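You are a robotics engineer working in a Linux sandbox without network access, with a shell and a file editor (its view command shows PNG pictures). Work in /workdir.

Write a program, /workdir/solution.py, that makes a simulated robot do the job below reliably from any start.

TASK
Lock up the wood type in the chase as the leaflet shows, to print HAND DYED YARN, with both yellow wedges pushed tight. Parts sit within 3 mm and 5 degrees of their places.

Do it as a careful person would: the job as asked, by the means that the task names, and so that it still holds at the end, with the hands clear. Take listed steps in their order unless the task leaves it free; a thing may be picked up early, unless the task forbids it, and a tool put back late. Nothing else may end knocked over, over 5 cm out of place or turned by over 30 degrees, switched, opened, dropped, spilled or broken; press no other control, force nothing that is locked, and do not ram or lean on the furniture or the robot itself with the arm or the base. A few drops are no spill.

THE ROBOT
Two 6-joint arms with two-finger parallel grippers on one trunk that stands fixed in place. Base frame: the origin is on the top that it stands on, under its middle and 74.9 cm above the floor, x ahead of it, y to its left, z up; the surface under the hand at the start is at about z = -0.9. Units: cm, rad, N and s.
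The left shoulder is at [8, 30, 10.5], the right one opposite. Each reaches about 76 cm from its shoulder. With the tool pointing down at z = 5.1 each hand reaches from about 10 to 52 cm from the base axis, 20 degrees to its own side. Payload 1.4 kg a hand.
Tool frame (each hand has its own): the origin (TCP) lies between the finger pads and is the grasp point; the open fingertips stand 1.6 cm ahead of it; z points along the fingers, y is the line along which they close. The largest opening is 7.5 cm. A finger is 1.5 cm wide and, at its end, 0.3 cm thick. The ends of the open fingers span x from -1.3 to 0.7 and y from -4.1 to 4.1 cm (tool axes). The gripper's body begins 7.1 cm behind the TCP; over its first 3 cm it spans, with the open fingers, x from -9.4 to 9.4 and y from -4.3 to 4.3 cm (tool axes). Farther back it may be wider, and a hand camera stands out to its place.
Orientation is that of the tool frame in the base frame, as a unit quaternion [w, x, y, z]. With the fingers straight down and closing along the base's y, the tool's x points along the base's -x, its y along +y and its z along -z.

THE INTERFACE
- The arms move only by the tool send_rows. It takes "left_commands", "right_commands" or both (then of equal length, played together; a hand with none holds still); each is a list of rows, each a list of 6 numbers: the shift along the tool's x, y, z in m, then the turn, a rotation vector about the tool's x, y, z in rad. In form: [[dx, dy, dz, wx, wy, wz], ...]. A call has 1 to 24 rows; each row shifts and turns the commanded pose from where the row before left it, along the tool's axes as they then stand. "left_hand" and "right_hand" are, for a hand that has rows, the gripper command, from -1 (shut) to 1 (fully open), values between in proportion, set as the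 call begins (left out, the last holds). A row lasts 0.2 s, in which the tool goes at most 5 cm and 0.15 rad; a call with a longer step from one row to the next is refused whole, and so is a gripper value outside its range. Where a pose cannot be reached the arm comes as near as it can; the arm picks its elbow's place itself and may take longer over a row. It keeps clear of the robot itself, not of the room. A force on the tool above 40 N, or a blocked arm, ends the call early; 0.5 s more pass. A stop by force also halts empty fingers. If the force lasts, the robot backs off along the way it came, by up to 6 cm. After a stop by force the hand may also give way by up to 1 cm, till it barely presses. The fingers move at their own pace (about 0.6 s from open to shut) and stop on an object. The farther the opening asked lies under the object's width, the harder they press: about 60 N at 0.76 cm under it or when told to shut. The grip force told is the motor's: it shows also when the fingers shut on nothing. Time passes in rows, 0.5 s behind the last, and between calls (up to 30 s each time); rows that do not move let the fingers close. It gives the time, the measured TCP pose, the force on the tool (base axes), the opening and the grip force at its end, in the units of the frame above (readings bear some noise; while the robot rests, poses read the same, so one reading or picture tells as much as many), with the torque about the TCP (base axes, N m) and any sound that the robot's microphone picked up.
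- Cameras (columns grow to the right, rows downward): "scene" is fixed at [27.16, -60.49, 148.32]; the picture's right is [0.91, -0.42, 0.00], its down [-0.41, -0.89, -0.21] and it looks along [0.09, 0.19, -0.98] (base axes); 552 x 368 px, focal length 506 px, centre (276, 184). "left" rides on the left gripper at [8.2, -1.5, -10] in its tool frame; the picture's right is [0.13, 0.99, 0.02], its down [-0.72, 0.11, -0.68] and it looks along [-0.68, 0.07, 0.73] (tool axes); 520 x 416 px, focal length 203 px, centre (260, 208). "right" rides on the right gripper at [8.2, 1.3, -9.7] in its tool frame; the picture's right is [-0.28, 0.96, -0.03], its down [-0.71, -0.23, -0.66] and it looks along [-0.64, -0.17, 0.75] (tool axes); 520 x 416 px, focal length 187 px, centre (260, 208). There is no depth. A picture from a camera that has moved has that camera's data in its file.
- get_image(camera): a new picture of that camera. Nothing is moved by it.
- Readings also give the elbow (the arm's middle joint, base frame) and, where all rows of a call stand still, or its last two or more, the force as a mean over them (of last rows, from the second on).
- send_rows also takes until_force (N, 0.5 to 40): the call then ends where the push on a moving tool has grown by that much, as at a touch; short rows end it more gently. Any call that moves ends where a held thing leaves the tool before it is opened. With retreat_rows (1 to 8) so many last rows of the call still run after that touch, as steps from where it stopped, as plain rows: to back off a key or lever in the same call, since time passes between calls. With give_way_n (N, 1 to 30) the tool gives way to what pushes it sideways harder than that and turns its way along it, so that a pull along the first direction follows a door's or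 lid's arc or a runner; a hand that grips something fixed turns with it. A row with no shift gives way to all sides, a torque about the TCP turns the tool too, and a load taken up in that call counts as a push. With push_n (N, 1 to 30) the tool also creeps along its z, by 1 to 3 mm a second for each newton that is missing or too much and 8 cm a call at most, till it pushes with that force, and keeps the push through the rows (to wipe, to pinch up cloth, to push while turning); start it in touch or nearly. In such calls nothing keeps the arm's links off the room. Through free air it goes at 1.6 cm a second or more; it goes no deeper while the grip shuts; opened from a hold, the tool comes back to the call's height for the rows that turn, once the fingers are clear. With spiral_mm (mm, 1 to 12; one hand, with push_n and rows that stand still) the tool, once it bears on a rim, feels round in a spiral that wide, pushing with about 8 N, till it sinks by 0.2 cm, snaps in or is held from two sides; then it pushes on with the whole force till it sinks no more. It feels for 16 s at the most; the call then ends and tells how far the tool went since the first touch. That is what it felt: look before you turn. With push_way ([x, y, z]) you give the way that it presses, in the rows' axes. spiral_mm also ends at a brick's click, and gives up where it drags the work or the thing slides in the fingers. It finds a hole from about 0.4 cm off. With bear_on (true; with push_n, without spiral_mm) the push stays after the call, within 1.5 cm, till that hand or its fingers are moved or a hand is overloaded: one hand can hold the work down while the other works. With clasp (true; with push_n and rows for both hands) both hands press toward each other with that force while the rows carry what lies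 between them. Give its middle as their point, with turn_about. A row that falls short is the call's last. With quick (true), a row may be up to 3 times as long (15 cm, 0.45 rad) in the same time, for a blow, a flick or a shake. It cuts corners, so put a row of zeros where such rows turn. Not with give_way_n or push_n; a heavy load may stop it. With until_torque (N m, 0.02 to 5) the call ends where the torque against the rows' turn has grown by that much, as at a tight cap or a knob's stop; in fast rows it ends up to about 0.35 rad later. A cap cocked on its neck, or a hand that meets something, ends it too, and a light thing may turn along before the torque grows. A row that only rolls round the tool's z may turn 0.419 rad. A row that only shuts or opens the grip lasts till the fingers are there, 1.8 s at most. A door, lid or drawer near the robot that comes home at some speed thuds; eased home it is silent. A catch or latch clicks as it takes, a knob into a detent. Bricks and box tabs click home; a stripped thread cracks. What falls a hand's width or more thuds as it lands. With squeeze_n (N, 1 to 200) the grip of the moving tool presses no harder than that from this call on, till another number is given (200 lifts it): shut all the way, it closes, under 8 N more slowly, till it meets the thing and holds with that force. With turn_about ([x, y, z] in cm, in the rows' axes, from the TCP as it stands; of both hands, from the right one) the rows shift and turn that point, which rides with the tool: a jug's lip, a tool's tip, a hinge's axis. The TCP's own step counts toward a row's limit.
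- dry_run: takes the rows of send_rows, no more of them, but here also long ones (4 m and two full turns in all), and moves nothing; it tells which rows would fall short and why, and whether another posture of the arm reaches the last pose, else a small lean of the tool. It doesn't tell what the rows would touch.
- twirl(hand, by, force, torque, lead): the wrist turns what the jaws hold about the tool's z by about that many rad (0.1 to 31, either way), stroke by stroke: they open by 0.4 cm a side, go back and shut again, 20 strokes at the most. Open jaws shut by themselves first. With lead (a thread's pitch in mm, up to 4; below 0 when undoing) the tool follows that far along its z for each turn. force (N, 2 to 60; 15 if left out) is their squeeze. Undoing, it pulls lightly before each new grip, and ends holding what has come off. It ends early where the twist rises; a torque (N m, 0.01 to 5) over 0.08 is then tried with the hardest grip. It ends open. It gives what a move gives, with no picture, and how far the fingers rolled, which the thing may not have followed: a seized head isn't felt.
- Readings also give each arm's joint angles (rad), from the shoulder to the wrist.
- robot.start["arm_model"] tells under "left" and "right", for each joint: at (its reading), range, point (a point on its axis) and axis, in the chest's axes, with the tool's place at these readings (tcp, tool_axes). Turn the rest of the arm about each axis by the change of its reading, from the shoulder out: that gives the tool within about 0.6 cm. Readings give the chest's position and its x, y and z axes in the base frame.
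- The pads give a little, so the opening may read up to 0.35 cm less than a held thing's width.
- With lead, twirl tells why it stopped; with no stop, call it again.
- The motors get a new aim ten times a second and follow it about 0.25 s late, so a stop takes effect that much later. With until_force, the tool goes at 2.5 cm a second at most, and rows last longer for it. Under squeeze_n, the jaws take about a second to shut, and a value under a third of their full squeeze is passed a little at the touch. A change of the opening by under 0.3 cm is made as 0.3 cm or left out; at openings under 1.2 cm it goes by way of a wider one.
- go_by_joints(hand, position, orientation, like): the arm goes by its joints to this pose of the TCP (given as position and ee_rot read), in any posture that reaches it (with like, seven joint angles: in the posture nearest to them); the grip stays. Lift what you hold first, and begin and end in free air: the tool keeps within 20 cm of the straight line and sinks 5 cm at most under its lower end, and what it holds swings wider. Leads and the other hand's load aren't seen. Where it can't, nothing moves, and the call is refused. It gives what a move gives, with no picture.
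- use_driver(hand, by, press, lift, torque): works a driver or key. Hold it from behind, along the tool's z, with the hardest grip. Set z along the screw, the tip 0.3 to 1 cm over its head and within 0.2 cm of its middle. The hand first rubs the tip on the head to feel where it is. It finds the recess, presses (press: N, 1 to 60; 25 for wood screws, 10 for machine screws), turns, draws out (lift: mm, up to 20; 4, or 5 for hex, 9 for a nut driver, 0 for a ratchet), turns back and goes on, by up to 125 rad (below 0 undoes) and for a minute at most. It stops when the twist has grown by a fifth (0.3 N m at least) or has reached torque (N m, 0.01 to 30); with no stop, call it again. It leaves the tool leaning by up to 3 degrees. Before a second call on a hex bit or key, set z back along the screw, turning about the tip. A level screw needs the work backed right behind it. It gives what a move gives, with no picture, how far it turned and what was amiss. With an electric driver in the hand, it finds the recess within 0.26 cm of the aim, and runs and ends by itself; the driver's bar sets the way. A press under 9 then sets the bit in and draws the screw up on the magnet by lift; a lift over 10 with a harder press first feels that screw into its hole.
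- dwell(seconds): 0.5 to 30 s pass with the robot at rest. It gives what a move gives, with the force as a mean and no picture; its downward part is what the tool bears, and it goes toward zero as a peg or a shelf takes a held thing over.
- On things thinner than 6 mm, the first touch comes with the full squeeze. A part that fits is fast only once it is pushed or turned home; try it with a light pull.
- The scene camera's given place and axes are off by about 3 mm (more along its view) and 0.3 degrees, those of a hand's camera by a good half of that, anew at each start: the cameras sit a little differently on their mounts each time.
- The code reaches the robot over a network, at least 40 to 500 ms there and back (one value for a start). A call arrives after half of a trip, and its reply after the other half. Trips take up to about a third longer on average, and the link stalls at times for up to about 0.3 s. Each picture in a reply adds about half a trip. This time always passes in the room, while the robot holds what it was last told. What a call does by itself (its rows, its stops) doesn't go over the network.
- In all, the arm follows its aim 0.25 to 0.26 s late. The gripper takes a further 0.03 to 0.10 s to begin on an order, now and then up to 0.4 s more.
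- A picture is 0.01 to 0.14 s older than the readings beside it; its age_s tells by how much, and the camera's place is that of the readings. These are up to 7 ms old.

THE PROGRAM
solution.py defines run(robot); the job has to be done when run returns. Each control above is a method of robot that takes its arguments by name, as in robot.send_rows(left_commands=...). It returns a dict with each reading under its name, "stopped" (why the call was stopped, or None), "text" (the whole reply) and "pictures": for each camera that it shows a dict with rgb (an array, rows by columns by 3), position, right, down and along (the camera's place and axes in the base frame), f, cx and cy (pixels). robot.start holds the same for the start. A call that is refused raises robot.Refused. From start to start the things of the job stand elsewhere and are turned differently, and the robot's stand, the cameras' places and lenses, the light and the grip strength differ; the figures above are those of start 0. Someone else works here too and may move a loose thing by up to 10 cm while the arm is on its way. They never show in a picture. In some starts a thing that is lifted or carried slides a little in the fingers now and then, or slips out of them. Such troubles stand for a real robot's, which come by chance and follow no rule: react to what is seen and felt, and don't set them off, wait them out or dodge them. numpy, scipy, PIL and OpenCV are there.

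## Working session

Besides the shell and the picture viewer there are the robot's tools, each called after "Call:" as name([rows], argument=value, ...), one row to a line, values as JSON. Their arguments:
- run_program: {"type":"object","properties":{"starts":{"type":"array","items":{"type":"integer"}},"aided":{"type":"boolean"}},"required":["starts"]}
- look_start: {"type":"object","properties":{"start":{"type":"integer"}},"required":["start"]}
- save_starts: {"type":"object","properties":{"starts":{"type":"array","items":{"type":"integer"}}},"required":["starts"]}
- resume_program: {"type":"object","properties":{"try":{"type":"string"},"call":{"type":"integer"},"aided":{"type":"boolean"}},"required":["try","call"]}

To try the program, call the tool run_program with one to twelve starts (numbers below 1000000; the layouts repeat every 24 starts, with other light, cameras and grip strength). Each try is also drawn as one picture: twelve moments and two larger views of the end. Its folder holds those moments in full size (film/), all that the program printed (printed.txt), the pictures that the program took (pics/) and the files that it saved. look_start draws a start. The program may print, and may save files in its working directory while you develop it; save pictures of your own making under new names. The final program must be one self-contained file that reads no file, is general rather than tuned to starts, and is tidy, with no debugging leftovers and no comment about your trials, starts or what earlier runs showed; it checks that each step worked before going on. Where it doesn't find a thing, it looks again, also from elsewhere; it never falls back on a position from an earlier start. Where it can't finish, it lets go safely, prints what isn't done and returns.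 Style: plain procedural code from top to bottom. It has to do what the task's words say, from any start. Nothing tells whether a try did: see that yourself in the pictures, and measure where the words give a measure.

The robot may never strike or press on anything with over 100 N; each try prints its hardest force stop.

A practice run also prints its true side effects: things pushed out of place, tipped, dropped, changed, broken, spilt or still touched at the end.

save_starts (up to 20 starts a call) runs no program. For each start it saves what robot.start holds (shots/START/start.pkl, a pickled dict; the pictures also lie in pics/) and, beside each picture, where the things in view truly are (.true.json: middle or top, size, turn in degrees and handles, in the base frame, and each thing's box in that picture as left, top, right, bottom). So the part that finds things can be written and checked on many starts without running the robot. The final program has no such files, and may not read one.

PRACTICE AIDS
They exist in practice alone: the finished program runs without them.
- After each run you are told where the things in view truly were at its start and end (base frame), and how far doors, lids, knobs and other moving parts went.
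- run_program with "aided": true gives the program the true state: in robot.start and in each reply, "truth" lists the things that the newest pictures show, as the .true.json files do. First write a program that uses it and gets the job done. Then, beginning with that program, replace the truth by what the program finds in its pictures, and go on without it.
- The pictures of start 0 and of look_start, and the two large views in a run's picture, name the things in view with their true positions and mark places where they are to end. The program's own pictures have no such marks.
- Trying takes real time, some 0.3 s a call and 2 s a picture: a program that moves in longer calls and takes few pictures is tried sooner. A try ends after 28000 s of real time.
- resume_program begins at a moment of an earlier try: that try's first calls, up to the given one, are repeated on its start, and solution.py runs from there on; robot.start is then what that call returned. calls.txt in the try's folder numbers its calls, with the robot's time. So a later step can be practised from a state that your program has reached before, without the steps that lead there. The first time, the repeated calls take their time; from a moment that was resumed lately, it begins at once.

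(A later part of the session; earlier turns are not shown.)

```bash
cd /workdir; for d in runs/058*; do echo == $d; grep "TROUBLE\|score \|located\|roll \|Error\|end wedge\|lengthwise" $d/notes.txt | cut -c1-130 | head -24; done
```

```text
== runs/058_start408
829 end wedge [0.   0.08 0.14] [0.09 0.14]
829 end wedge [ 0.24 -0.05 -0.06] [0.13 0.13]
== runs/058_start409
417 TROUBLE the D is gone
426 score D 0.57
432 located D fallen on face 0 [ 35.45 -22.82  -0.74   0.56   0.     0.  ] True 0.57
445 score D 0.60
450 located D fallen on face 0 [ 35.4  -22.91  -0.76   0.56   0.     0.  ] True 0.60
463 score D 0.57
467 located D fallen on face 0 [ 35.44 -23.06  -0.74   0.56   0.     0.  ] True 0.57
480 score D 0.60
485 located D fallen on face 0 [ 35.41 -22.97  -0.74   0.56   0.     0.  ] True 0.60
498 score D 0.59
504 located D fallen on face 0 [ 35.24 -22.94  -0.72   0.56   0.     0.  ] True 0.59
521 score D 0.61
527 located D fallen on face 0 [ 35.2  -23.    -0.71   0.56   0.     0.  ] True 0.61
541 score D 0.55
545 located D fallen on face 0 [ 35.39 -23.11  -0.72   0.56   0.     0.  ] True 0.55
559 score D 0.60
563 located D fallen on face 0 [ 35.32 -23.21  -0.71   0.56   0.     0.  ] True 0.60
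577 score D 0.58
581 located D fallen on face 0 [ 35.31 -23.3   -0.7    0.56   0.     0.  ] True 0.58
595 score D 0.57
600 located D fallen on face 0 [ 35.3  -23.37  -0.69   0.56   0.     0.  ] True 0.57
615 score D 0.59
620 located D fallen on face 0 [ 35.32 -23.36  -0.72   1.1   -0.     0.6 ] False 0.59
629 TROUBLE the fingers have missed the D fallen on face 0
== runs/058_start410
318 TROUBLE the arm fell short
329 TROUBLE the D cannot be reached
349 TROUBLE the arm fell short
350 TROUBLE the D cannot be reached
350 TROUBLE the D cannot be reached
350 TROUBLE the D cannot be reached
350 TROUBLE the D cannot be reached
351 TROUBLE the arm fell short
361 TROUBLE the D cannot be reached
367 TROUBLE the arm fell short
382 TROUBLE the arm fell short
796 end wedge [-0. -0. -0.] [0.08 0.1 ]
796 end wedge [0.19 0.   0.23] [0.1  0.09]
== runs/058_start411
772 end wedge [ 0.05  0.04 -0.01] [0.11 0.1 ]
772 end wedge [ 0.18 -0.    0.03] [0.13 0.15]
== runs/058_start418
470 TROUBLE stopped in row 9 (right hand): the held thing left the tool; the commanded pose is now the measured one
482 score A 0.80
482 located A [35.61  4.5  -0.31  0.    0.    0.  ] False 0.80
764 end wedge [ 0.06 -0.12  0.21] [0.09 0.08]
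764 end wedge [ 0.19 -0.1  -0.07] [0.04 0.05]
== runs/058_start419
361 TROUBLE the strip is not where it was
368 TROUBLE the strip is gone
785 end wedge [-0.02 -0.16  0.15] [0.11 0.11]
785 end wedge [-0.11 -0.03  0.12] [0.14 0.11]
== runs/058_start423
525 TROUBLE stopped in row 6 (right hand): the held thing left the tool; the commanded pose is now the measured one
534 score Y 0.72
534 located Y [ 16.58 -19.95  -2.62   0.     0.     0.  ] False 0.72
641 TROUBLE stopped in row 23 (right hand): the held thing left the tool; the commanded pose is now the measured one
651 score red taper 0.68
651 located red taper [ 21.6  -30.06  -0.09   1.31   0.    -0.19] False 0.68
812 end wedge [ 0.03 -0.07  0.13] [0.16 0.18]
812 end wedge [-0.2  -0.12 -0.04] [0.17 0.19]
== runs/058_start424
715 end wedge [0.14 0.   0.15] [0.04 0.1 ]
715 end wedge [ 0.13 -0.07  0.04] [0.12 0.18]
== runs/058_start429
178 TROUBLE the H is not where it was
185 TROUBLE the H is gone
448 score N 0.71
448 located N [ 17.76 -22.     0.22   0.56   0.     0.  ] True 0.71
737 end wedge [-0.02  0.11 -0.14] [0.15 0.09]
737 end wedge [ 0.17 -0.01 -0.07] [0.08 0.14]
== runs/058_start436
73 TROUBLE the D is not where it was
81 TROUBLE the D is gone
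609 TROUBLE the fingers have missed the red taper
815 end wedge [ 0.01 -0.14  0.43] [0.11 0.15]
815 end wedge [-0.03 -0.07 -0.01] [0.15 0.12]
```

```bash
cd /workdir && ls dev | head -80 && wc -l src/*.py && cat runs/058_start409/notes.txt | head -150
```

```text
all.sh
at.py
b1.py
b1.sh
b2.py
b3.py
b4.py
b5.py
b6.py
b7.py
ba.py
build.py
c1.py
c2.py
c3.py
c4.py
c5.py
c6.py
cm.py
cu.py
d1.py
dr1.py
dr2.py
dr3.py
dr4.py
e1.py
e2.py
e3.py
e4.py
ed.py
end.py
err.py
f1.py
f2.py
f3.py
f4.py
f5.py
f6.py
far.py
fit0.py
fits.pkl
g1.py
grips.py
h.py
hold.py
k0.py
k1.py
l1.py
l10.py
l11.py
l12.py
l13.py
l14.py
l15.py
l16.py
l17.py
l18.py
l19.py
l2.py
l20.py
l3.py
l4.py
l5.py
l6.py
l7.py
l8.py
l9.py
leaf.py
lf.py
lib0.py
lint.py
m_blind.py
m_drag.py
m_drop.py
m_dry.py
m_inject.py
m_one.py
m_perch.py
m_roll.py
m_side.py
   119 src/p1_geometry.py
   134 src/p2_parts.py
   141 src/p3_state.py
   164 src/p4_sight.py
   217 src/p5_track.py
   318 src/p6_motion.py
   528 src/p7_survey.py
   398 src/p8_carry.py
   257 src/p8z_fallen.py
   469 src/p9_forme.py
  2745 total
3 leaflet [44.3  -5.85  5.53  1.02] chase [ 30.38 -21.89]
47 anchor [-0.    0.01  0.01 -0.01  0.   -0.  ]
56 anchor [ 0.   -0.01  0.    0.   -0.    0.  ]
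65 anchor [ 0.   -0.01 -0.    0.   -0.   -0.  ]
67 leaflet [45.   -5.    5.52  1.04] chase [ 30.98 -22.14   5.59] [-1.35  1.09]
67 stock 25 [] []
67 things chase:0.85 D:0.83 Y:0.77 D:0.80 Y:0.74 H:0.73 D:0.72 E:0.71 N:0.70 A:0.68 N:0.71 S of size 0.92:0.57 R:0.57 A:0.69 strip:0.82 red taper:0.85 dark taper:0.65 strip:0.75 wedge:0.83 wedge:0.84 block on its end:0.49
67 off D loose
67 fetch D [18.69 13.1   2.36] left 0.11 at [-0.   -0.    2.15] z [ 0.  0. -1.] y [-1.  0.  0.]
72 descend [ 0.03 -0.06  0.15]
74 descend [-0.02 -0.06  0.06]
75 grip D 3.64 3.60
76 deliver [0.68]
79 slid -0.01 0.54 0.54
81 descend [ 0.04 -0.02 -0.09]
82 slid -0.01 0.53 0.53
86 descend [ 0.02 -0.03  0.06]
87 descend [ 0.05  0.03 -0.14]
88 descend [0.02 0.11 0.09]
89 descend [-0.02  0.15 -0.08]
93 off D [ 1.22 -0.    0.34] 
93 push plan left 1.18 1.22
97 descend [ 0.03 -0.08  0.14]
99 pushed 0 1.22
101 off D [ 0.23 -0.04  0.57] 
101 push plan left 0.81 0.23
107 descend [-0.02  0.03 -0.17]
109 pushed 0 0.23
111 off D [0.13 0.03 0.66] 
111 off N loose
111 fetch N [32.07 -0.67  2.62] right 0.89 at [ 0.   -0.    2.15] z [-0.  0. -1.] y [-0. -1.  0.]
114 anchor [ 0.   -0.01 -0.01 -0.    0.   -0.  ]
119 descend [-0.    0.06  0.13]
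121 descend [ 0.1   0.07 -0.02]
122 grip N 4.52 4.48
123 deliver [4.56 0.51]
125 slid -0.08 0.56 0.56
126 descend [ 0.02 -0.1  -0.01]
127 slid -0.08 0.55 0.55
128 descend [ 0.11 -0.05  0.02]
129 descend [ 0.05 -0.03  0.15]
130 descend [-0.27  0.15 -0.04]
131 descend [-0.22  0.05 -0.22]
135 off N [ 0.13 -1.06  0.45] 
135 push plan right 0.22 1.06
138 descend [0.1  0.   0.05]
140 pushed 1 1.06
142 off N [ 0.14  0.02 -0.4 ] 
142 off A loose
142 fetch A [24.18 -5.78  2.39] right 0.58 at [-0.    0.    2.15] z [ 0.  0. -1.] y [0. 1. 0.]
146 descend [0.06 0.   0.15]
148 descend [0.03 0.09 0.04]
149 grip A 4.53 4.48
150 deliver [0.51]
153 slid -0.01 0.54 0.54
155 descend [0.   0.   0.11]
156 slid -0.01 0.50 0.50
157 descend [0.03 0.01 0.03]
158 descend [ 0.07  0.04 -0.08]
159 descend [-0.15  0.1  -0.11]
160 descend [-0.03  0.05  0.03]
164 off A [ 0.07 -1.11 -0.01] 
164 push plan right 0.22 1.11
168 descend [-0.01  0.02  0.08]
170 pushed 1 1.11
172 off A [ 0.04  0.08 -0.31] 
172 off H loose
172 fetch H [41.24 -8.53  0.61] right 0.77 at [-0.31  0.    2.19] z [ 0.12  0.   -0.99] y [0. 1. 0.]
176 descend [ 0.02 -0.04 -0.06]
178 descend [-0.07 -0.02  0.06]
179 grip H 4.52 4.48
180 deliver [0.65  inf]
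182 slid -0.01 0.53 0.53
183 descend [0.12 0.03 0.03]
184 slid -0.08 0.52 0.52
185 descend [-0.09  0.08 -0.01]
186 descend [0.08 0.05 0.06]
187 descend [-0.15  0.11 -0.06]
188 descend [-0.08  0.05 -0.2 ]
192 off H [ 0.04 -1.17  0.5 ] 
192 push plan right 0.21 1.17
195 descend [ 0.1  -0.05  0.07]
197 pushed 1 1.17
199 off H [ 0.06 -0.03 -0.17] 
199 off strip loose
199 fetch strip [ 46.41 -38.76   0.86] right 1.12 at [-0.    0.    2.15] z [ 0.  0. -1.] y [0. 1. 0.]
202 descend [ 0.07 -0.08  0.14]
204 descend [ 0.07 -0.15  0.02]
205 grip strip 1.36 1.28
206 deliver [1.06 1.95]
209 slid -0.01 0.51 0.51
211 descend [-0.02 -0.07 -0.  ]
212 slid -0.01 0.53 0.53
213 descend [ 0.09  0.05 -0.02]
215 descend [-0.04  0.08  0.06]
216 descend [-0.26  0.06 -0.07]
217 descend [-0.16 -0.   -0.36]
221 off strip [ 0.09 -1.05  0.37] 
221 push plan right 0.18 1.05
224 descend [ 0.06 -0.06  0.06]
226 pushed 1 1.05
228 off strip [ 0.16 -0.02 -0.05] 
228 push plan right 0.21 0.16
231 descend [-0.09 -0.05  0.12]
233 pushed 0 0.16
235 off strip [ 0.09 -0.01 -0.05] 
235 off D loose
235 fetch D [ 51.17 -22.7    0.5 ] right 0.27 at [-0.   -0.    2.15] z [ 0.  0. -1.] y [-1.  0.  0.]
240 descend [-0.07  0.01  0.05]
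242 descend [0.11 0.01 0.08]
243 grip D 3.63 3.60
244 deliver [0.91]
246 slid -0.01 0.46 0.46
249 descend [-0.03 -0.09 -0.01]
250 slid -0.01 0.48 0.48
252 descend [-0.04 -0.04 -0.02]
254 descend [ 0.04  0.01 -0.01]
255 descend [ 0.43  0.33 -0.23]
256 descend [ 0.36  0.3  -0.54]
260 off D [ 1.34 -0.01  0.22] 
260 push plan right 0.00 1.34
268 descend [-0.14 -0.11 -0.05]
270 pushed 0 1.34
272 off D [0.04 0.06 0.66] 
272 off E loose
272 fetch E [ 27.   -43.85   1.9 ] right 1.74 at [ 0.31 -0.    2.19] z [-0.12  0.   -0.99] y [-0. -1.  0.]
275 descend [0.02 0.04 0.03]
277 descend [ 0.01 -0.03  0.11]
278 grip E 4.51 4.48
279 deliver [1.7]
282 slid -0.08 0.45 0.45
284 descend [-0.04 -0.03 -0.09]
285 slid -0.08 0.45 0.45
286 descend [0.01 0.04 0.13]
287 descend [ 0.17  0.04 -0.05]
288 descend [-0.11  0.18 -0.1 ]
289 descend [-0.04  0.14 -0.31]
293 off E [ 0.06 -1.19 -0.31] 
293 push plan right 0.21 1.19
300 descend [-0.06 -0.05 -0.12]
302 pushed 1 1.19
304 off E [ 0.03  0.05 -0.07] 
304 off Y loose
304 fetch Y [ 22.66 -37.57  -2.46] right 0.89 at [-0.    0.    2.15] z [ 0.  0. -1.] y [0. 1. 0.]
310 descend [-0.15  0.05 -0.17]
317 descend [-0.16  0.08 -0.18]
318 grip Y 4.51 4.48
319 deliver [0.78]
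322 slid -0.08 0.52 0.52
327 descend [ 0.09 -0.08  0.02]
```

```bash
cd /workdir && sed -n 150,400p runs/058_start409/notes.txt | grep -v descend; cat runs/058_start409/printed.txt | tail -20; ls runs/058_start409
```

```text
328 slid -0.08 0.50 0.50
336 off Y [ 0.08 -1.25 -0.42] 
336 push plan right 0.20 1.25
342 pushed 1 1.25
344 off Y [0.05 0.03 0.23] 
344 off D loose
344 fetch D [ 67.59 -45.81  -0.46] right 5.54 at [-0.79 -0.07  2.32] z [ 0.66  0.08 -0.75] y [0.  1.  0.1]
345 anchor [-0.    0.03 -0.04  0.02  0.   -0.  ]
356 grip D 4.51 4.56
357 deliver [0.42]
359 slid -0.01 0.44 0.44
364 slid -0.01 0.38 0.38
380 off D [ 0.7  -1.15 -1.24] 
380 push plan right 0.16 1.15
386 pushed 1 1.15
392 off D [1.14 0.11 0.97] 
392 push plan right 0.21 1.14
397 pushed 0 1.14
401 off D [ 0.44  0.09 -0.33] 
401 push plan right 0.00 0.44
408 pushed 0 0.44
417 TROUBLE the D is gone
426 score D 0.57
432 ink [ 0.26 -0.03 -0.06 -0.08]
432 located D fallen on face 0 [ 35.45 -22.82  -0.74   0.56   0.     0.  ] True 0.57
432 off D loose
432 push plan left inf 1.80
432 push plan left inf 1.80
432 push plan left inf 1.80
432 push plan left inf 1.80
434 nudge D fallen on face 0 [ 0.16 -3.  ]
445 score D 0.60
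450 ink [-0.2   0.    0.    0.21]
450 located D fallen on face 0 [ 35.4  -22.91  -0.76   0.56   0.     0.  ] True 0.60
450 off D loose
450 push plan left inf 1.80
450 push plan left inf 1.80
450 push plan left inf 1.80
450 push plan left inf 1.80
452 nudge D fallen on face 0 [-1.2  -1.34]
463 score D 0.57
467 ink [ 0.1   0.    0.   -0.17]
467 located D fallen on face 0 [ 35.44 -23.06  -0.74   0.56   0.     0.  ] True 0.57
467 off D loose
467 push plan left inf 1.80
467 push plan left inf 1.80
467 push plan left inf 1.80
467 push plan left inf 1.80
469 nudge D fallen on face 0 [ 0.16 -3.  ]
480 score D 0.60
485 ink [-0.21  0.    0.    0.2 ]
485 located D fallen on face 0 [ 35.41 -22.97  -0.74   0.56   0.     0.  ] True 0.60
485 off D loose
485 push plan left inf 1.80
485 push plan left inf 1.80
485 push plan left inf 1.80
485 push plan left inf 1.80
487 nudge D fallen on face 0 [ 0.16 -3.  ]
498 score D 0.59
504 ink [-0.04  0.    0.    0.36]
504 located D fallen on face 0 [ 35.24 -22.94  -0.72   0.56   0.     0.  ] True 0.59
504 off D loose
504 push plan left inf 1.80
504 push plan left inf 1.80
504 push plan left inf 1.80
504 push plan left inf 1.80
508 nudge D fallen on face 0 [-2.   -2.23]
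521 score D 0.61
527 ink [ 0.26 -0.   -0.01 -0.04]
527 located D fallen on face 0 [ 35.2  -23.    -0.71   0.56   0.     0.  ] True 0.61
527 off D loose
527 push plan left inf 1.80
527 push plan left inf 1.80
527 push plan left inf 1.80
527 push plan left inf 1.80
530 nudge D fallen on face 0 [-1.2  -1.34]
541 score D 0.55
545 ink [ 0.1  -0.03 -0.12 -0.16]
545 located D fallen on face 0 [ 35.39 -23.11  -0.72   0.56   0.     0.  ] True 0.55
545 off D loose
545 push plan left inf 1.80
545 push plan left inf 1.80
545 push plan left inf 1.80
545 push plan left inf 1.80
548 nudge D fallen on face 0 [-1.2  -1.34]
559 score D 0.60
563 ink [ 0.16  0.    0.   -0.19]
563 located D fallen on face 0 [ 35.32 -23.21  -0.71   0.56   0.     0.  ] True 0.60
563 off D loose
563 push plan left inf 1.80
563 push plan left inf 1.80
563 push plan left inf 1.80
563 push plan left inf 1.80
566 nudge D fallen on face 0 [-1.2  -1.34]
577 score D 0.58
581 ink [ 0.15 -0.08 -0.19 -0.19]
581 located D fallen on face 0 [ 35.31 -23.3   -0.7    0.56   0.     0.  ] True 0.58
581 off D loose
581 push plan left inf 1.80
581 push plan left inf 1.80
581 push plan left inf 1.80
581 push plan left inf 1.80
584 nudge D fallen on face 0 [-1.2  -1.34]
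595 score D 0.57
600 ink [ 0.16 -0.1  -0.21 -0.17]
600 located D fallen on face 0 [ 35.3  -23.37  -0.69   0.56   0.     0.  ] True 0.57
600 off D loose
600 push plan left inf 1.80
600 push plan left inf 1.80
600 push plan left inf 1.80
600 push plan left inf 1.80
602 nudge D fallen on face 0 [ 2.23 -2.  ]
615 score D 0.59
620 ink [-1.19 -0.01 -0.01 -0.23]
620 located D fallen on face 0 [ 35.32 -23.36  -0.72   1.1   -0.     0.6 ] False 0.59
620 off D loose
620 fetch D [ 35.32 -23.36  -0.72] right 11.27 at [-0.   -0.85  2.86] z [ 0.    0.3  -0.96] y [-1.  0.  0.]
628 grip D fallen on face 0 2.48 0.00
629 TROUBLE the fingers have missed the D fallen on face 0
630 off D loose
630 fetch D [ 35.26 -23.24  -0.7 ] right 13.32 at [-0.   -0.85  2.86] z [ 0.    0.3  -0.96] y [ 1. -0.  0.]
633 TROUBLE the D fallen on face 0 has moved
633 off D loose
633 fetch D [ 34.77 -21.69  -0.8 ] right 13.13 at [0.   0.36 2.9 ] z [ 0.    0.15 -0.99] y [-1.  0.  0.]
639 TROUBLE something is in the way down
639 off D loose
639 fetch D [ 34.74 -21.77  -0.77] right 17.07 at [-0.  -1.   2.8] z [ 0.    0.43 -0.9 ] y [-1.  0.  0.]
644 TROUBLE something is in the way down
644 off D loose
644 fetch D [ 34.72 -21.75  -0.78] right 18.95 at [-0.   -0.69  2.9 ] z [ 0.    0.15 -0.99] y [-1.  0.  0.]
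646 TROUBLE the D fallen on face 0 is not where it was
649 off D loose
649 fetch D [ 34.71 -21.72  -0.76] right 22.15 at [-0.   -0.1   2.72] z [ 0.    0.56 -0.83] y [-1.  0.  0.]
655 TROUBLE something is in the way down
655 off D loose
655 fetch D [ 34.68 -21.72  -0.76] right 24.37 at [0.   0.36 2.9 ] z [ 0.    0.15 -0.99] y [-1.  0.  0.]
660 TROUBLE something is in the way down
660 off D loose
660 fetch D [ 34.68 -21.72  -0.76] right 27.40 at [-0.   -1.14  2.72] z [ 0.    0.56 -0.83] y [-1.  0.  0.]
662 TROUBLE the D fallen on face 0 is not where it was
665 off D loose
665 fetch D [ 34.68 -21.71  -0.75] right 29.63 at [0.   0.36 2.9 ] z [ 0.    0.15 -0.99] y [-1.  0.  0.]
670 TROUBLE something is in the way down
670 off D loose
670 fetch D [ 34.68 -21.72  -0.75] right 32.37 at [-0.   -0.85  2.86] z [ 0.    0.3  -0.96] y [-1.  0.  0.]
672 TROUBLE the D fallen on face 0 is not where it was
675 off D loose
675 fetch D [ 34.35 -22.05  -0.75] right 32.73 at [-0.   -1.14  2.72] z [ 0.    0.56 -0.83] y [-1.  0.  0.]
680 TROUBLE something is in the way down
680 off D loose
680 fetch D [ 34.34 -22.05  -0.75] right 36.15 at [-0.   -0.69  2.9 ] z [ 0.    0.15 -0.99] y [-1.  0.  0.]
682 TROUBLE the D fallen on face 0 is not where it was
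685 off D loose
685 fetch D [ 34.32 -22.07  -0.74] right 38.30 at [-0.   -1.14  2.72] z [ 0.    0.56 -0.83] y [-1.  0.  0.]
690 TROUBLE something is in the way down
690 off D loose
690 fetch D [ 34.32 -22.07  -0.74] right 41.57 at [-0.   -0.69  2.9 ] z [ 0.    0.15 -0.99] y [-1.  0.  0.]
692 TROUBLE the D fallen on face 0 is not where it was
695 off D loose
695 fetch D [ 34.32 -22.08  -0.74] right 44.24 at [-0.   -1.14  2.72] z [ 0.    0.56 -0.83] y [-1.  0.  0.]
700 TROUBLE something is in the way down
701 off D loose
701 fetch D [ 34.31 -22.08  -0.74] right 46.85 at [0.   0.36 2.9 ] z [ 0.    0.15 -0.99] y [-1.  0.  0.]
703 TROUBLE the D fallen on face 0 is not where it was
706 off D loose
706 fetch D [ 34.31 -22.09  -0.74] right 49.27 at [-0.  -1.   2.8] z [ 0.    0.43 -0.9 ] y [-1.  0.  0.]
711 TROUBLE something is in the way down
711 off D loose
711 fetch D [ 34.31 -22.09  -0.74] right 52.22 at [0.   0.36 2.9 ] z [ 0.    0.15 -0.99] y [-1.  0.  0.]
713 TROUBLE the D fallen on face 0 is not where it was
716 off D loose
716 fetch D [ 34.31 -22.09  -0.74] right 53.81 at [-0.   -1.14  2.72] z [ 0.    0.56 -0.83] y [-1.  0.  0.]
721 TROUBLE something is in the way down
721 off D loose
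721 fetch D [ 34.31 -22.09  -0.74] right 57.47 at [0.   0.2  2.86] z [ 0.    0.3  -0.96] y [-1.  0.  0.]
723 TROUBLE the D fallen on face 0 is not where it was
726 off D loose
726 fetch D [ 34.31 -22.09  -0.74] right 59.57 at [-0.   -1.14  2.72] z [ 0.    0.56 -0.83] y [-1.  0.  0.]
733 TROUBLE something is in the way down
733 off D loose
733 fetch D [ 34.29 -22.09  -0.74] right 61.67 at [-0.   -0.69  2.9 ] z [ 0.    0.15 -0.99] y [-1.  0.  0.]
735 TROUBLE the D fallen on face 0 is not where it was
738 off D loose
738 fetch D [ 34.3  -22.09  -0.74] right 64.75 at [-0.   -0.1   2.72] z [ 0.    0.56 -0.83] y [-1.  0.  0.]
743 TROUBLE something is in the way down
743 off D loose
743 fetch D [ 34.29 -22.09  -0.74] right 66.45 at [0.   0.36 2.9 ] z [ 0.    0.15 -0.99] y [-1.  0.  0.]
745 TROUBLE the D fallen on face 0 is not where it was
748 off D loose
748 fetch D [ 34.29 -22.09  -0.73] right 68.94 at [-0.   -1.27  2.61] z [ 0.    0.68 -0.73] y [-1.  0.  0.]
753 TROUBLE something is in the way down
753 off D loose
753 fetch D [ 34.29 -22.09  -0.73] right 71.92 at [0.   0.36 2.9 ] z [ 0.    0.15 -0.99] y [-1.  0.  0.]
755 TROUBLE the D fallen on face 0 is not where it was
758 off D loose
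758 fetch D [ 34.29 -22.1   -0.74] right 74.10 at [-0.  -1.   2.8] z [ 0.    0.43 -0.9 ] y [-1.  0.  0.]
Giving up: the D fallen on face 0 is not where it was
Not done: part 9 (D) is not in its place.
Not done: part 10 (strip) is not in its place.
Not done: part 11 (N) is not in its place.
Not done: part 12 (R) is not in its place.
Not done: part 13 (A) is not in its place.
Not done: part 14 (Y) is not in its place.
Not done: part 15 (dark taper) is not in its place.
Not done: part 16 (red taper) is not in its place.
Not done: part 17 (wedge) is not in its place.
Not done: part 18 (wedge) is not in its place.
calls 859 real 2230 cpu 378 mem 560
calls.txt
cases.pkl
film
film.png
log.pkl
notes.txt
pics
printed.txt
snaps.pkl
solution.py
```

```bash
cd /workdir && cat src/p8_carry.py
```

```text
# ---------------------------------------------------------------- planning how to carry a part

HOVER = 4.5


def in_chase(spot):
    """The frame on the chase's floor for a spot given in the chase, at nominal size."""
    size = job.x[SIZE]
    return thing_frame(job.chase) @ shift(0, 0, FLOOR * size) @ at_spot(np.multiply(spot, [size, size, 1]))


def forme():
    """The chase and what lies in it."""
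    return [job.chase] + [thing for thing in job.things if thing.seated]


def grip_widths(thing, holds):
    """How wide a part is between the fingers. A hold is the tool's frame in the part's."""
    outline = thing.shape.outline * job.x[SIZE]
    across = np.interp(holds[..., 0, 3] - 0.3, outline[:2, 0], (outline[:1:-1] - outline[:2])[:, 1])
    return np.where(abs(holds[..., 0, 1]) > 0.7, np.ptp(outline[:, 0]), across)


def ways_to_hold(thing):
    """The holds for a part and how awkward each is."""
    outline = thing.shape.outline * job.x[SIZE]
    stick = thing.kind in FAMILIES[1]
    yaw, along, tilt, lean = lattice(np.arange(0, 6, np.pi if stick else np.pi / 2),
                                     spread(4, 1) * 0.22 * outline.max() if stick else [-0.6, -0.2, 0, 0.6],
                                     np.arange(-4, 7) * 0.12, [0, 0.1, -0.1, 0.22, -0.22, 0.36, -0.36, 0.5, -0.5]).T
    spine = (outline[:2] + outline[:1:-1]) / 2
    axis = at_spot([*spine.mean(0), np.arctan2(*(spine[1] - spine[0])[::-1])])
    holds = axis @ spin(2, yaw) @ shift(along) @ spin(0, lean) @ DOWN @ spin(1, -tilt) @ shift(0, 0, -0.9)
    tips = 0.85 if thing.kind == "wedge" else 0.9 * job.x[SIZE] if "taper" in thing.kind else 0.6
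    holds[:, 2, 3] += (tips + 0.65 * np.cos(tilt) * np.cos(lean) + 0.45 * abs(np.sin(tilt))
                       + abs(np.sin(lean)) * (grip_widths(thing, holds) / 2 + 0.4))
    costs = 3 * tilt ** 2 + 8 * abs(lean) + (0.06 if stick else 0.8) * along ** 2
    deep = (holds[:, 2, 3] + 1.5 * holds[:, 2, 2] + abs(np.sin(lean)) * grip_widths(thing, holds) / 2
            < thing.shape.top * job.x[SIZE] - 0.2)
    return holds[deep], costs[deep]


def strain(arm, thing, tools, gaps):
    """How awkward it is to bring the open fingers down round a part to each tool frame; infinite if impossible."""
    q = joints_for(arm, tools)
    costs = np.full(len(q), np.inf)
    gaps = np.round(np.broadcast_to(gaps, len(q)) * 5) / 5
    for gap in np.unique(gaps[slack(q) > 0.03]):
        chosen = (slack(q) > 0.03) & (gaps == gap)
        above = reachable(arm, shift(0, 0, HOVER) @ tools[chosen])
        room = np.minimum(clearance(arm, q[chosen], gap, [thing]), clearance(arm, np.nan_to_num(above), gap, [thing]))
        costs[chosen] = np.interp(np.where(slack(above) > 0, room, -1),
                                  [-0.05, 0.1, 0.3, 0.55], [12, 6, 1.5, 0], np.inf)
    return costs + np.interp(slack(q), [0.03, 0.1, 0.25], [2, 0.5, 0])


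def tried_before(tools):
    """An extra cost for tool frames like those at which something has gone wrong."""
    return sum(2 * np.exp(-abs((tools - failed) * [1, 1, 1, 0.3]).sum((1, 2)) / 2) for failed in job.failed)


def landing(step, thing, holds):
    """For each hold, the frames by which the part goes down near its place, with room for the fingers."""
    none = np.zeros(len(holds))
    if thing.kind == "wedge":
        wall = np.sign(wrap(step.spot[2], np.pi / 2))
        back = spin(2, none - wall * HALF_TAPER) @ shift(-6.2, -0.5 * wall) @ spin(2, wall * HALF_TAPER)
        moves = [shift(0, 0, 0.4) @ back, shift(0, 0, -0.15) @ back]
    elif "taper" in thing.kind:
        away = 1 if thing.kind == "dark taper" else -1
        corner = shift(*thing.shape.outline[0 if away > 0 else 3] * job.x[SIZE])
        swung = corner @ spin(2, away * 1.05 / (holds[:, 0, 3] - corner[0, 3])) @ inverse(corner)
        moves = [shift(x, away * y, z) @ swung for x, y, z in
                 ((1.6, 0.6, 1.65), (1.6, -0.1, 1.65), (1.6, 0.05, 0.25), (-0.1, 0.1, 0.15), (0, 0.1, -0.15))]
    else:
        crosswise = abs(holds[:, 0, 1]) > 0.7
        moves = [shift(np.where(crosswise, 1.3, free), -np.where(crosswise, free, 1.3), z)
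                 for free, z in ((1.4 if step.kind == "strip" else 0.55, 0.4), (-0.25, 0.15), (-0.15, -0.15))]
    return in_chase(step.spot) @ np.stack(moves, 1)


def ways_round(thing, holds):
    """The holds, and for a part that is the same both ways round, those with the part turned."""
    return spin(2, np.arange(0, 6, thing.shape.period))[:, None] @ holds


def placing_strain(arm, step, thing, holds):
    frames = landing(step, thing, holds)
    rest = frames[:, 2 if "taper" in thing.kind else 0]
    rest[:, 2, 3] = in_chase(step.spot)[2, 3]
    costs = strain(arm, thing, rest @ holds, grip_widths(thing, holds) + release_room(thing))
    suited = abs(holds[:, 2, 1]) < 0.17
    if thing.kind == "wedge":
        suited &= abs(holds[:, 0, 1]) > 0.7
    if thing.kind in FAMILIES[1]:
        suited &= abs(holds[:, 0, 3] - 0.8 * ("taper" in thing.kind)) < (2.6 if "taper" in thing.kind else 3.6)
    return np.where(suited, costs, np.inf)


def release_room(thing):
    return 0.5 if "taper" in thing.kind else 0.8


def free_frames(thing):
    """Frames on the bare table, among the other things, at which a part can be put down, and their costs."""
    size = job.x[SIZE]
    corners = cv2.convexHull(np.float32(job.ground))
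    spots = job.chance.uniform([*np.min(job.ground, 0), -np.pi], [*np.max(job.ground, 0), np.pi], (5000, 3))
    spots = spots[[cv2.pointPolygonTest(corners, spot[:2], True) > length(thing.shape.outline).max() - 2
                   for spot in spots]]
    frames = shift(0, 0, job.x[LEVEL]) @ at_spot(spots)
    rim = np.c_[thing.shape.edges[::3, :2] * size, np.full(len(thing.shape.edges[::3]), 1.6)]
    frames = frames[room_around(apply(frames, rim), 0, [thing]).min(1) > 1.55]
    aside = abs(spot_of(inverse(shape_frame(job.chase)) @ frames)[:, :2]) - OUTSIDE / 2
    frames = frames[aside.max(1) > 0][:350]
    detour = cdist(frames[:, :2, 3], [thing_frame(thing)[:2, 3], thing_frame(job.chase)[:2, 3]]).sum(1)
    return frames, 0.03 * detour + 3 * sum(length(frames[:, :2, 3] - failed[:2, 3]) < 6 for failed in job.failed)


def best_of_each_way(holds, costs):
    """The cheapest hold for each way that the hand can face."""
    facing = np.round(np.arctan2(holds[:, 1, 1], holds[:, 0, 1]) / (np.pi / 2)) % 4
    best = [np.where(facing == way, costs, np.inf).argmin() for way in np.unique(facing[np.isfinite(costs)])]
    return [(holds[i], costs[i]) for i in best]


def onward_costs(step, thing, frames):
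    """What it would cost to get a part into its place from each of the frames."""
    holds, awkward = ways_to_hold(thing)
    holds, awkward = holds[awkward < 1.2], awkward[awkward < 1.2]
    onward = 12 + 0.3 * length(frames[:, :2, 3] - job.x[job.chase.slot[:2]])
    for arm in job.arms:
        for hold, cost in best_of_each_way(holds, awkward + placing_strain(arm, step, thing, holds)):
            for turned in ways_round(thing, hold)[:, 0]:
                onward = np.minimum(onward, cost + strain(arm, thing, frames @ turned, grip_widths(thing, hold) + 1.5))
    return onward


def plan_pick(step, thing):
    """The cost, arm and hold for taking a part to its place, or first to where it is easier to take, and how
    awkward its easiest grip is."""
    holds, awkward = ways_to_hold(thing)
    picks, plans = [], []
    for arm in job.arms:
        costs = awkward + strain(arm, thing, thing_frame(thing) @ holds, grip_widths(thing, holds) + 1.5)
        costs += 2 * tried_before(thing_frame(thing) @ holds)
        picks += [(arm, hold, cost) for hold, cost in best_of_each_way(holds, costs) if cost < 9]
        fair = np.flatnonzero(costs < 9)
        for turned in ways_round(thing, holds[fair]) if len(fair) else []:
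            total = (costs[fair] + 0.7 * awkward[fair] + placing_strain(arm, step, thing, turned)
                     + 0.3 * (not arm.at_work))
            plans.append((total.min(), arm, holds[fair[total.argmin()]]))
    if all(cost > 4.5 for cost, _, _ in plans):
        frames, costs = free_frames(thing)
        costs = costs + onward_costs(step, thing, frames)
        for arm, hold, cost in picks:
            total = cost + 2 + costs + strain(arm, thing, frames @ hold, grip_widths(thing, hold) + 1.5)
            plans.append((total.min(initial=np.inf), arm, hold))
    easiest = min((cost for _, _, cost in picks), default=np.inf)
    return *min(plans, key=lambda plan: plan[0], default=(np.inf, None, None)), easiest


# ---------------------------------------------------------------- taking up and setting down

def hold_of(thing):
    return inverse(thing_frame(thing)) @ tool_frame(thing.holder)


def planning_hold(thing):
    """The hold of a held part, raised if the fingers seem to reach nearly to its foot, which cannot be helped."""
    tips = apply(hold_of(thing), SHUT_BALLS[:, :3] + np.sign(SHUT_BALLS[:, :3]) * [0, thing.holder.gap / 2 + 0.75, 0])
    return shift(0, 0, max(0.4 - (tips[:, 2] - SHUT_BALLS[:, 3]).min(), 0)) @ hold_of(thing)


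def rise(arm, height):
    glide(arm, shift(0, 0, height) @ tool_frame(arm), 1.0, within=np.inf)


def descend(arm, tool, within=None, short=0.45):
    """Goes down to a tool frame; something is amiss if the tool stops more than short above it."""
    left = glide(arm, tool, 0.7 if within else 0.4, within)
    note("descend", left)
    if left[2] < -short:
        job.failed.append(tool)
        raise Trouble("something is in the way down")


def take_up(arm, thing, hold):
    width, planned = grip_widths(thing, hold), thing_frame(thing) @ hold
    gaps = np.minimum(width + np.array([3, 2.2, 1.5]), 7.4)
    costs = strain(arm, thing, np.array([planned] * 3), gaps + [0.8, 0.6, 0]) + [0, 0.2, 0.6]
    travel(arm, reachable(arm, shift(0, 0, HOVER) @ planned), gaps[costs.argmin()])
    for height in (2.2, 0):
        view = look(arm)
        if height and thing.seen < job.looks - 1:
            job.failed.append(planned)
            thing.misses = 9
            raise Trouble(f"the {thing.kind} is not where it was")
        if height and thing.kind in LETTERS and not thing.certain and contradicts(read_letter(thing, [view]), thing):
            read_again(thing)
            raise Trouble(f"the {thing.kind} looks like another letter")
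        if height and thing.kind in FAMILIES[1] and not job.x[thing.slot[3]]:
            follow_lengthwise(view, thing)
        tool = thing_frame(thing) @ hold
        if length((tool - planned)[:3, 3]) > 1.2 or length((tool - planned)[:3, 1]) > 0.2:
            raise Trouble(f"the {thing.kind} has moved")
        descend(arm, shift(0, 0, height) @ tool, 0.2)
    send(arm, [arm.aim] * 5, 0, squeeze_n=35)
    note("grip", thing.kind, float(width), arm.gap)
    lean, height = abs(hold[2, 1]), thing.shape.top * job.x[SIZE]
    on_other_face = upright_kind(thing) == "strip" and lean < 0.25 and -0.26 < arm.gap - height < 0.1 + lean
    if not (on_other_face or -0.55 < arm.gap - width < 0.35 + 2 * lean):
        job.failed.append(planned)
        thing.empty_grips += arm.gap < 0.4
        set_gap(arm, max(arm.gap, width) + 1)
        loosen(thing, 0.7, 0.2)
        raise Trouble(f"the fingers have missed the {thing.kind}")
    reached = inverse(thing_frame(thing)) @ tool_frame(arm)
    closing = unit(hold[:3, 1] * [1, 1, 0])
    settled = hold @ spin(1, np.arcsin(hold[:3, 0] @ reached[:3, 2]))
    settled[:3, 3] = reached[:3, 3] - closing * (closing @ (reached - hold)[:3, 3])
    arm.held, thing.holder, thing.grip = thing, arm, inverse(settled)
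    if on_other_face:
        thing.kind, thing.grip = STRIP_ON_SIDE if thing.kind == "strip" else "strip", thing.grip @ spin(2, np.pi / 2)
        thing.shape = SHAPES[thing.kind]
    job.x[thing.slot] = 0
    reset_doubt(thing, np.zeros(6))
    rise(arm, HOVER)


def lay(thing, spot):
    """Counts a part as lying at a spot, on the table or seated on the chase's floor."""
    thing.seated = (abs(spot_of(inverse(shape_frame(job.chase)) @ at_spot(spot))[:2]) < INSIDE / 2).all()
    job.x[thing.slot] = [*spot, FLOOR * job.x[SIZE] * thing.seated, 0, 0]
    thing.shape = DARK_IN_CHASE if thing.seated and thing.kind == "dark taper" else SHAPES[thing.kind]


def let_go(thing):
    lay(thing, spot_of(thing_frame(thing)))
    reset_doubt(thing, [0.3, 0.3, 0.3 / length(thing.shape.outline).max(), 0, 0, 0])
    thing.holder.held = thing.holder = None


def set_down(thing, way_down, in_place):
    """Sets a held part down, by its place or on the table. way_down gives the part's frames for a hold."""
    arm = thing.holder

    def tools(height=None):
        frames = way_down(hold_of(thing))
        if height is not None:
            frames[:, 2, 3] = frames[-1, 2, 3] + height
        return frames @ hold_of(thing)

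    travel(arm, reachable(arm, tools(HOVER)[0]))
    clarity = 0
    for _ in range(2):
        clarity = max(clarity, check_hold(look(arm), thing))
        descend(arm, tools(2.9)[0], 0.15)
    if in_place and clarity < 0.29 and thing.poor_holds < 2:
        thing.poor_holds += 1
        raise Trouble(f"the {thing.kind} sits badly in the fingers")
    if in_place and max(other.seen for other in forme()) < job.looks - 2:
        job.chase.misses = 9
        raise Trouble("the chase does not show")
    first, *rest = tools()
    descend(arm, first, 0.2 if in_place else None, 0.45 if in_place else 1.6)
    for tool in rest:
        descend(arm, tool, None, 0.75 if in_place else 2.2)
    send(arm, [arm.q] * 2)
    turned = thing_frame(thing)[2, 2] < 0.8
    set_gap(arm, max(arm.gap, grip_widths(thing, hold_of(thing)))
            + (release_room(thing) if in_place else 0.6 if turned else 1.5))
    let_go(thing)
    if turned:
        glide(arm, shift(*(-2.5 * tool_frame(arm)[:2, 2]), 0.4) @ tool_frame(arm), 0.5)
    rise(arm, HOVER)


def deliver(step, thing):
    """Sets a held part down by its place if this hold allows it, or else where a better hold can be had."""
    arm = thing.holder
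    holds = ways_round(thing, planning_hold(thing))[:, 0]
    direct = placing_strain(arm, step, thing, holds) + (np.inf if step.landings > 1 else 0)
    note("deliver", direct)
    if direct.min() > 4:
        frames, costs = free_frames(thing)
        costs = costs + onward_costs(step, thing, frames) + strain(arm, thing, frames @ holds[0], arm.gap + 1.5)
        if costs.min(initial=np.inf) + 2 * step.fetches - 2 < direct.min():
            note("relay", spot_of(frames[costs.argmin()]), costs.min())
            set_down(thing, lambda _: shift(0, 0, [0.5, -0.15]) @ frames[costs.argmin()], False)
            return
    if np.isinf(direct.min()):
        raise Trouble(f"there is nowhere to put the {thing.kind} down")
    step.landings += 1
    turn = spin(2, np.pi * direct.argmin())
    set_down(thing, lambda hold: landing(step, thing, turn @ hold[None])[0] @ turn, True)


SHUT_CORNERS = np.vstack([lattice([-0.45, 0.7], [-0.28, 0.28], [1.55]), lattice([-3.1, 0.7], [-0.9, 0.9], [-1.7])])


def easy_ground():
    """The points on the table at which an arm can work at ease."""
    reach, bearing = lattice(np.arange(23, 60, 1.5), spread(2.3, 0.035)).T
    points = []
    for arm in job.arms:
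        tools = (shift(*arm.base[:2, 3], job.x[LEVEL] + 3) @ spin(2, bearing) @ shift(reach)
                 @ spin(1, np.interp(reach, [42, 60], [0, -0.7])) @ DOWN)
        q = np.nan_to_num(joints_for(arm, tools))
        room = np.min([distance_to(planes, tools[:, :3, 3]) for planes in job.fixtures], 0)
        points.append(tools[(room > 8) & (slack(q) > 0) & (clearance(arm, q, 5, job.things) > 0.6), :2, 3])
    return KDTree(np.vstack(points))


def remoteness(points):
    """How far points on the table are from the easy ground."""
    return np.maximum(job.easy.query(points[:, :2])[0] - 1, 0)


def hook_costs(arm, thing, choices):
    """For each choice of how to hook the shut fingers over a part's top edge: the cost, tool frame and move."""
    around, beyond, slant, far, yaw, lean, roll = choices.T
    frame, top, rows = thing_frame(thing), thing.shape.top * job.x[SIZE], np.arange(len(choices))
    outline, side, share = footprint(thing.kind, spot_of(frame)), around.astype(int), around % 1
    edges, inward = (np.roll(outline, -1, 0) - outline)[side], np.arctan2(*-outward(outline)[side].T[::-1])
    hooks = shift(*(outline[side] + edges * share[:, None]).T, frame[2, 3] + top) @ spin(2, inward)
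    out, ways, walls = (frame - arm.base)[:2, 3], spin(2, inward + slant)[:, :3, 0], prism(outline, 0, 1)[:4]
    tools = spin(2, np.arctan2(out[1], out[0]) + yaw - inward) @ spin(1, -lean) @ spin(2, roll) @ DOWN
    corners = apply(tools, SHUT_CORNERS)
    inside = corners[..., :1] - corners[rows, corners[..., 2].argmin(1), None, :1] - beyond[:, None, None]
    tip, other = lattice(range(4), range(8)).astype(int).T
    rises = (corners[:, other] - corners[:, tip]) / np.maximum(inside[:, other] - inside[:, tip], 1e-3)
    crossings = corners[:, tip] - rises * inside[:, tip]
    lowest = rows, np.where((inside[:, tip] < 0) & (inside[:, other] > 0), crossings, 99)[..., 2].argmin(1)
    tools, slope, moves = hooks @ shift(*-crossings[lowest].T) @ tools, rises[lowest][:, 2], ways * far[:, None]
    stance = (-(hooks[:, :, 3] @ walls.T - 0.01) / np.maximum(ways @ walls[:, :3].T, 1e-6)).min(1) / top
    # If the fingers slide along the edge, the part goes nearly square to it.
    slides = spin(2, inward + np.clip(slant, -0.15, 0.15))[:, :3, 0] * (far * np.cos(slant))[:, None]
    gain = remoteness(frame[None, :3, 3]) - np.maximum(*(remoteness(frame[:3, 3] + gone) for gone in (moves, slides)))
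    costs = (np.interp(stance, [0.6, 1, 1.3], [6, 1, 0], np.inf) + np.interp(beyond, [0.3, 0.9], [2, 0])
             + np.interp(length(edges) * (0.5 - abs(share - 0.5)), [0.3, 0.6, 1.2], [4, 1, 0], np.inf)
             + np.interp(slope * np.cos(slant), [0.1, 0.25, 0.4], [5, 1, 0], np.inf) + tried_before(tools)
             + np.interp(slope, [0.55, 1], [0, 4], None, np.inf) + np.interp(gain, [-6, 0, 2, 6], [20, 6, 2.5, 0]))
    q = joints_for(arm, tools)
    upper_arm = apply(links(arm, np.nan_to_num(q))[0], LINK_BALLS[0][:, :3])
    costs += 10 * np.maximum(LINK_BALLS[0][:, 3] - distance_to(job.fixtures[0], upper_arm), 0).max(1)
    return np.where(slack(q) > 0.03, costs, np.inf), tools, moves


def plan_drag(thing):
    """For a part that is hard to grip where it lies: the cost, the arm, the frame of its fingers hooked over
    the part, and the move that makes the part easier to take."""
    low, high = np.array([[0, 0.3, -1.1, 2, -1.1, 0, -2.4], [3.999, 1.2, 1.1, 6, 1.1, 1.3, 2.4]])
    rim = apply(thing_frame(thing), load_balls(thing)[:, :3]) + [0, 0, 0.8]
    plans = []
    for arm in job.arms:
        choices = job.chance.uniform(low, high, (30000, 7))
        for stray in (0.12, 0.06, 0.03, 0):
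            costs, tools, moves = hook_costs(arm, thing, choices)
            fair = np.argsort(costs)[:1500]
            costs, tools, moves = costs[fair], tools[fair], moves[fair]
            room = room_around(rim + np.linspace(moves / 4, moves, 4)[:, :, None], 0.4, [thing]).min(2)
            costs += (np.interp(room.min(0), [-1, 0, 0.8], [12, 1.5, 0]) + np.interp(room[-1], [0, 2], [1.5, 0])
                      + strain(arm, thing, tools, 0) + strain(arm, thing, shift(*moves.T) @ tools, 0))
            plans.append((costs.min(), arm, tools[costs.argmin()], moves[costs.argmin()]))
            best = choices[fair[np.argsort(costs)[:40]]]
            choices = np.clip(job.chance.normal(np.tile(best, (100, 1)), stray * (high - low)), low, high)
        note("drag plan", arm.name, costs.min(), best[0]) if np.isfinite(costs.min()) else 0
    return min(plans, key=lambda plan: plan[0])


def drag(arm, tool, move, thing):
    """Draws a part over the table by its top edge."""
    hooked = inverse(thing_frame(thing)) @ tool
    travel(arm, reachable(arm, shift(0, 0, 3) @ tool), 0)
    for height in (1.5, 0.5):
        look(arm)
        if thing.seen < job.looks - 2:
            thing.misses = 9
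            raise Trouble(f"the {thing.kind} does not show")
        if length((thing_frame(thing) @ hooked - tool)[:3, 3]) > 1.5:
            raise Trouble(f"the {thing.kind} has moved")
        tool = thing_frame(thing) @ hooked
        descend(arm, shift(0, 0, height) @ tool, 0.2, np.inf)
    job.failed.append(tool)
    glide(arm, tool, 0.3, force=(0, 0, -1.5))
    lever = complex(*(apply(tool, TIP)[0, :2] - job.x[thing.slot[:2]]))
    loosen(thing, 1.5, 0.3)
    glide(arm, shift(*move) @ tool, 0.5, force=(0, 0, -1.5))
    note("dragged")
    pull = 0.85 * complex(*move[:2])
    turn = (lever.conjugate() * pull).imag / (abs(lever) ** 2 + 20)
    pull += lever * (1 - np.exp(1j * turn))
    job.x[thing.slot[:3]] += pull.real, pull.imag, turn
    rise(arm, HOVER)
    check_on(arm, thing)
```

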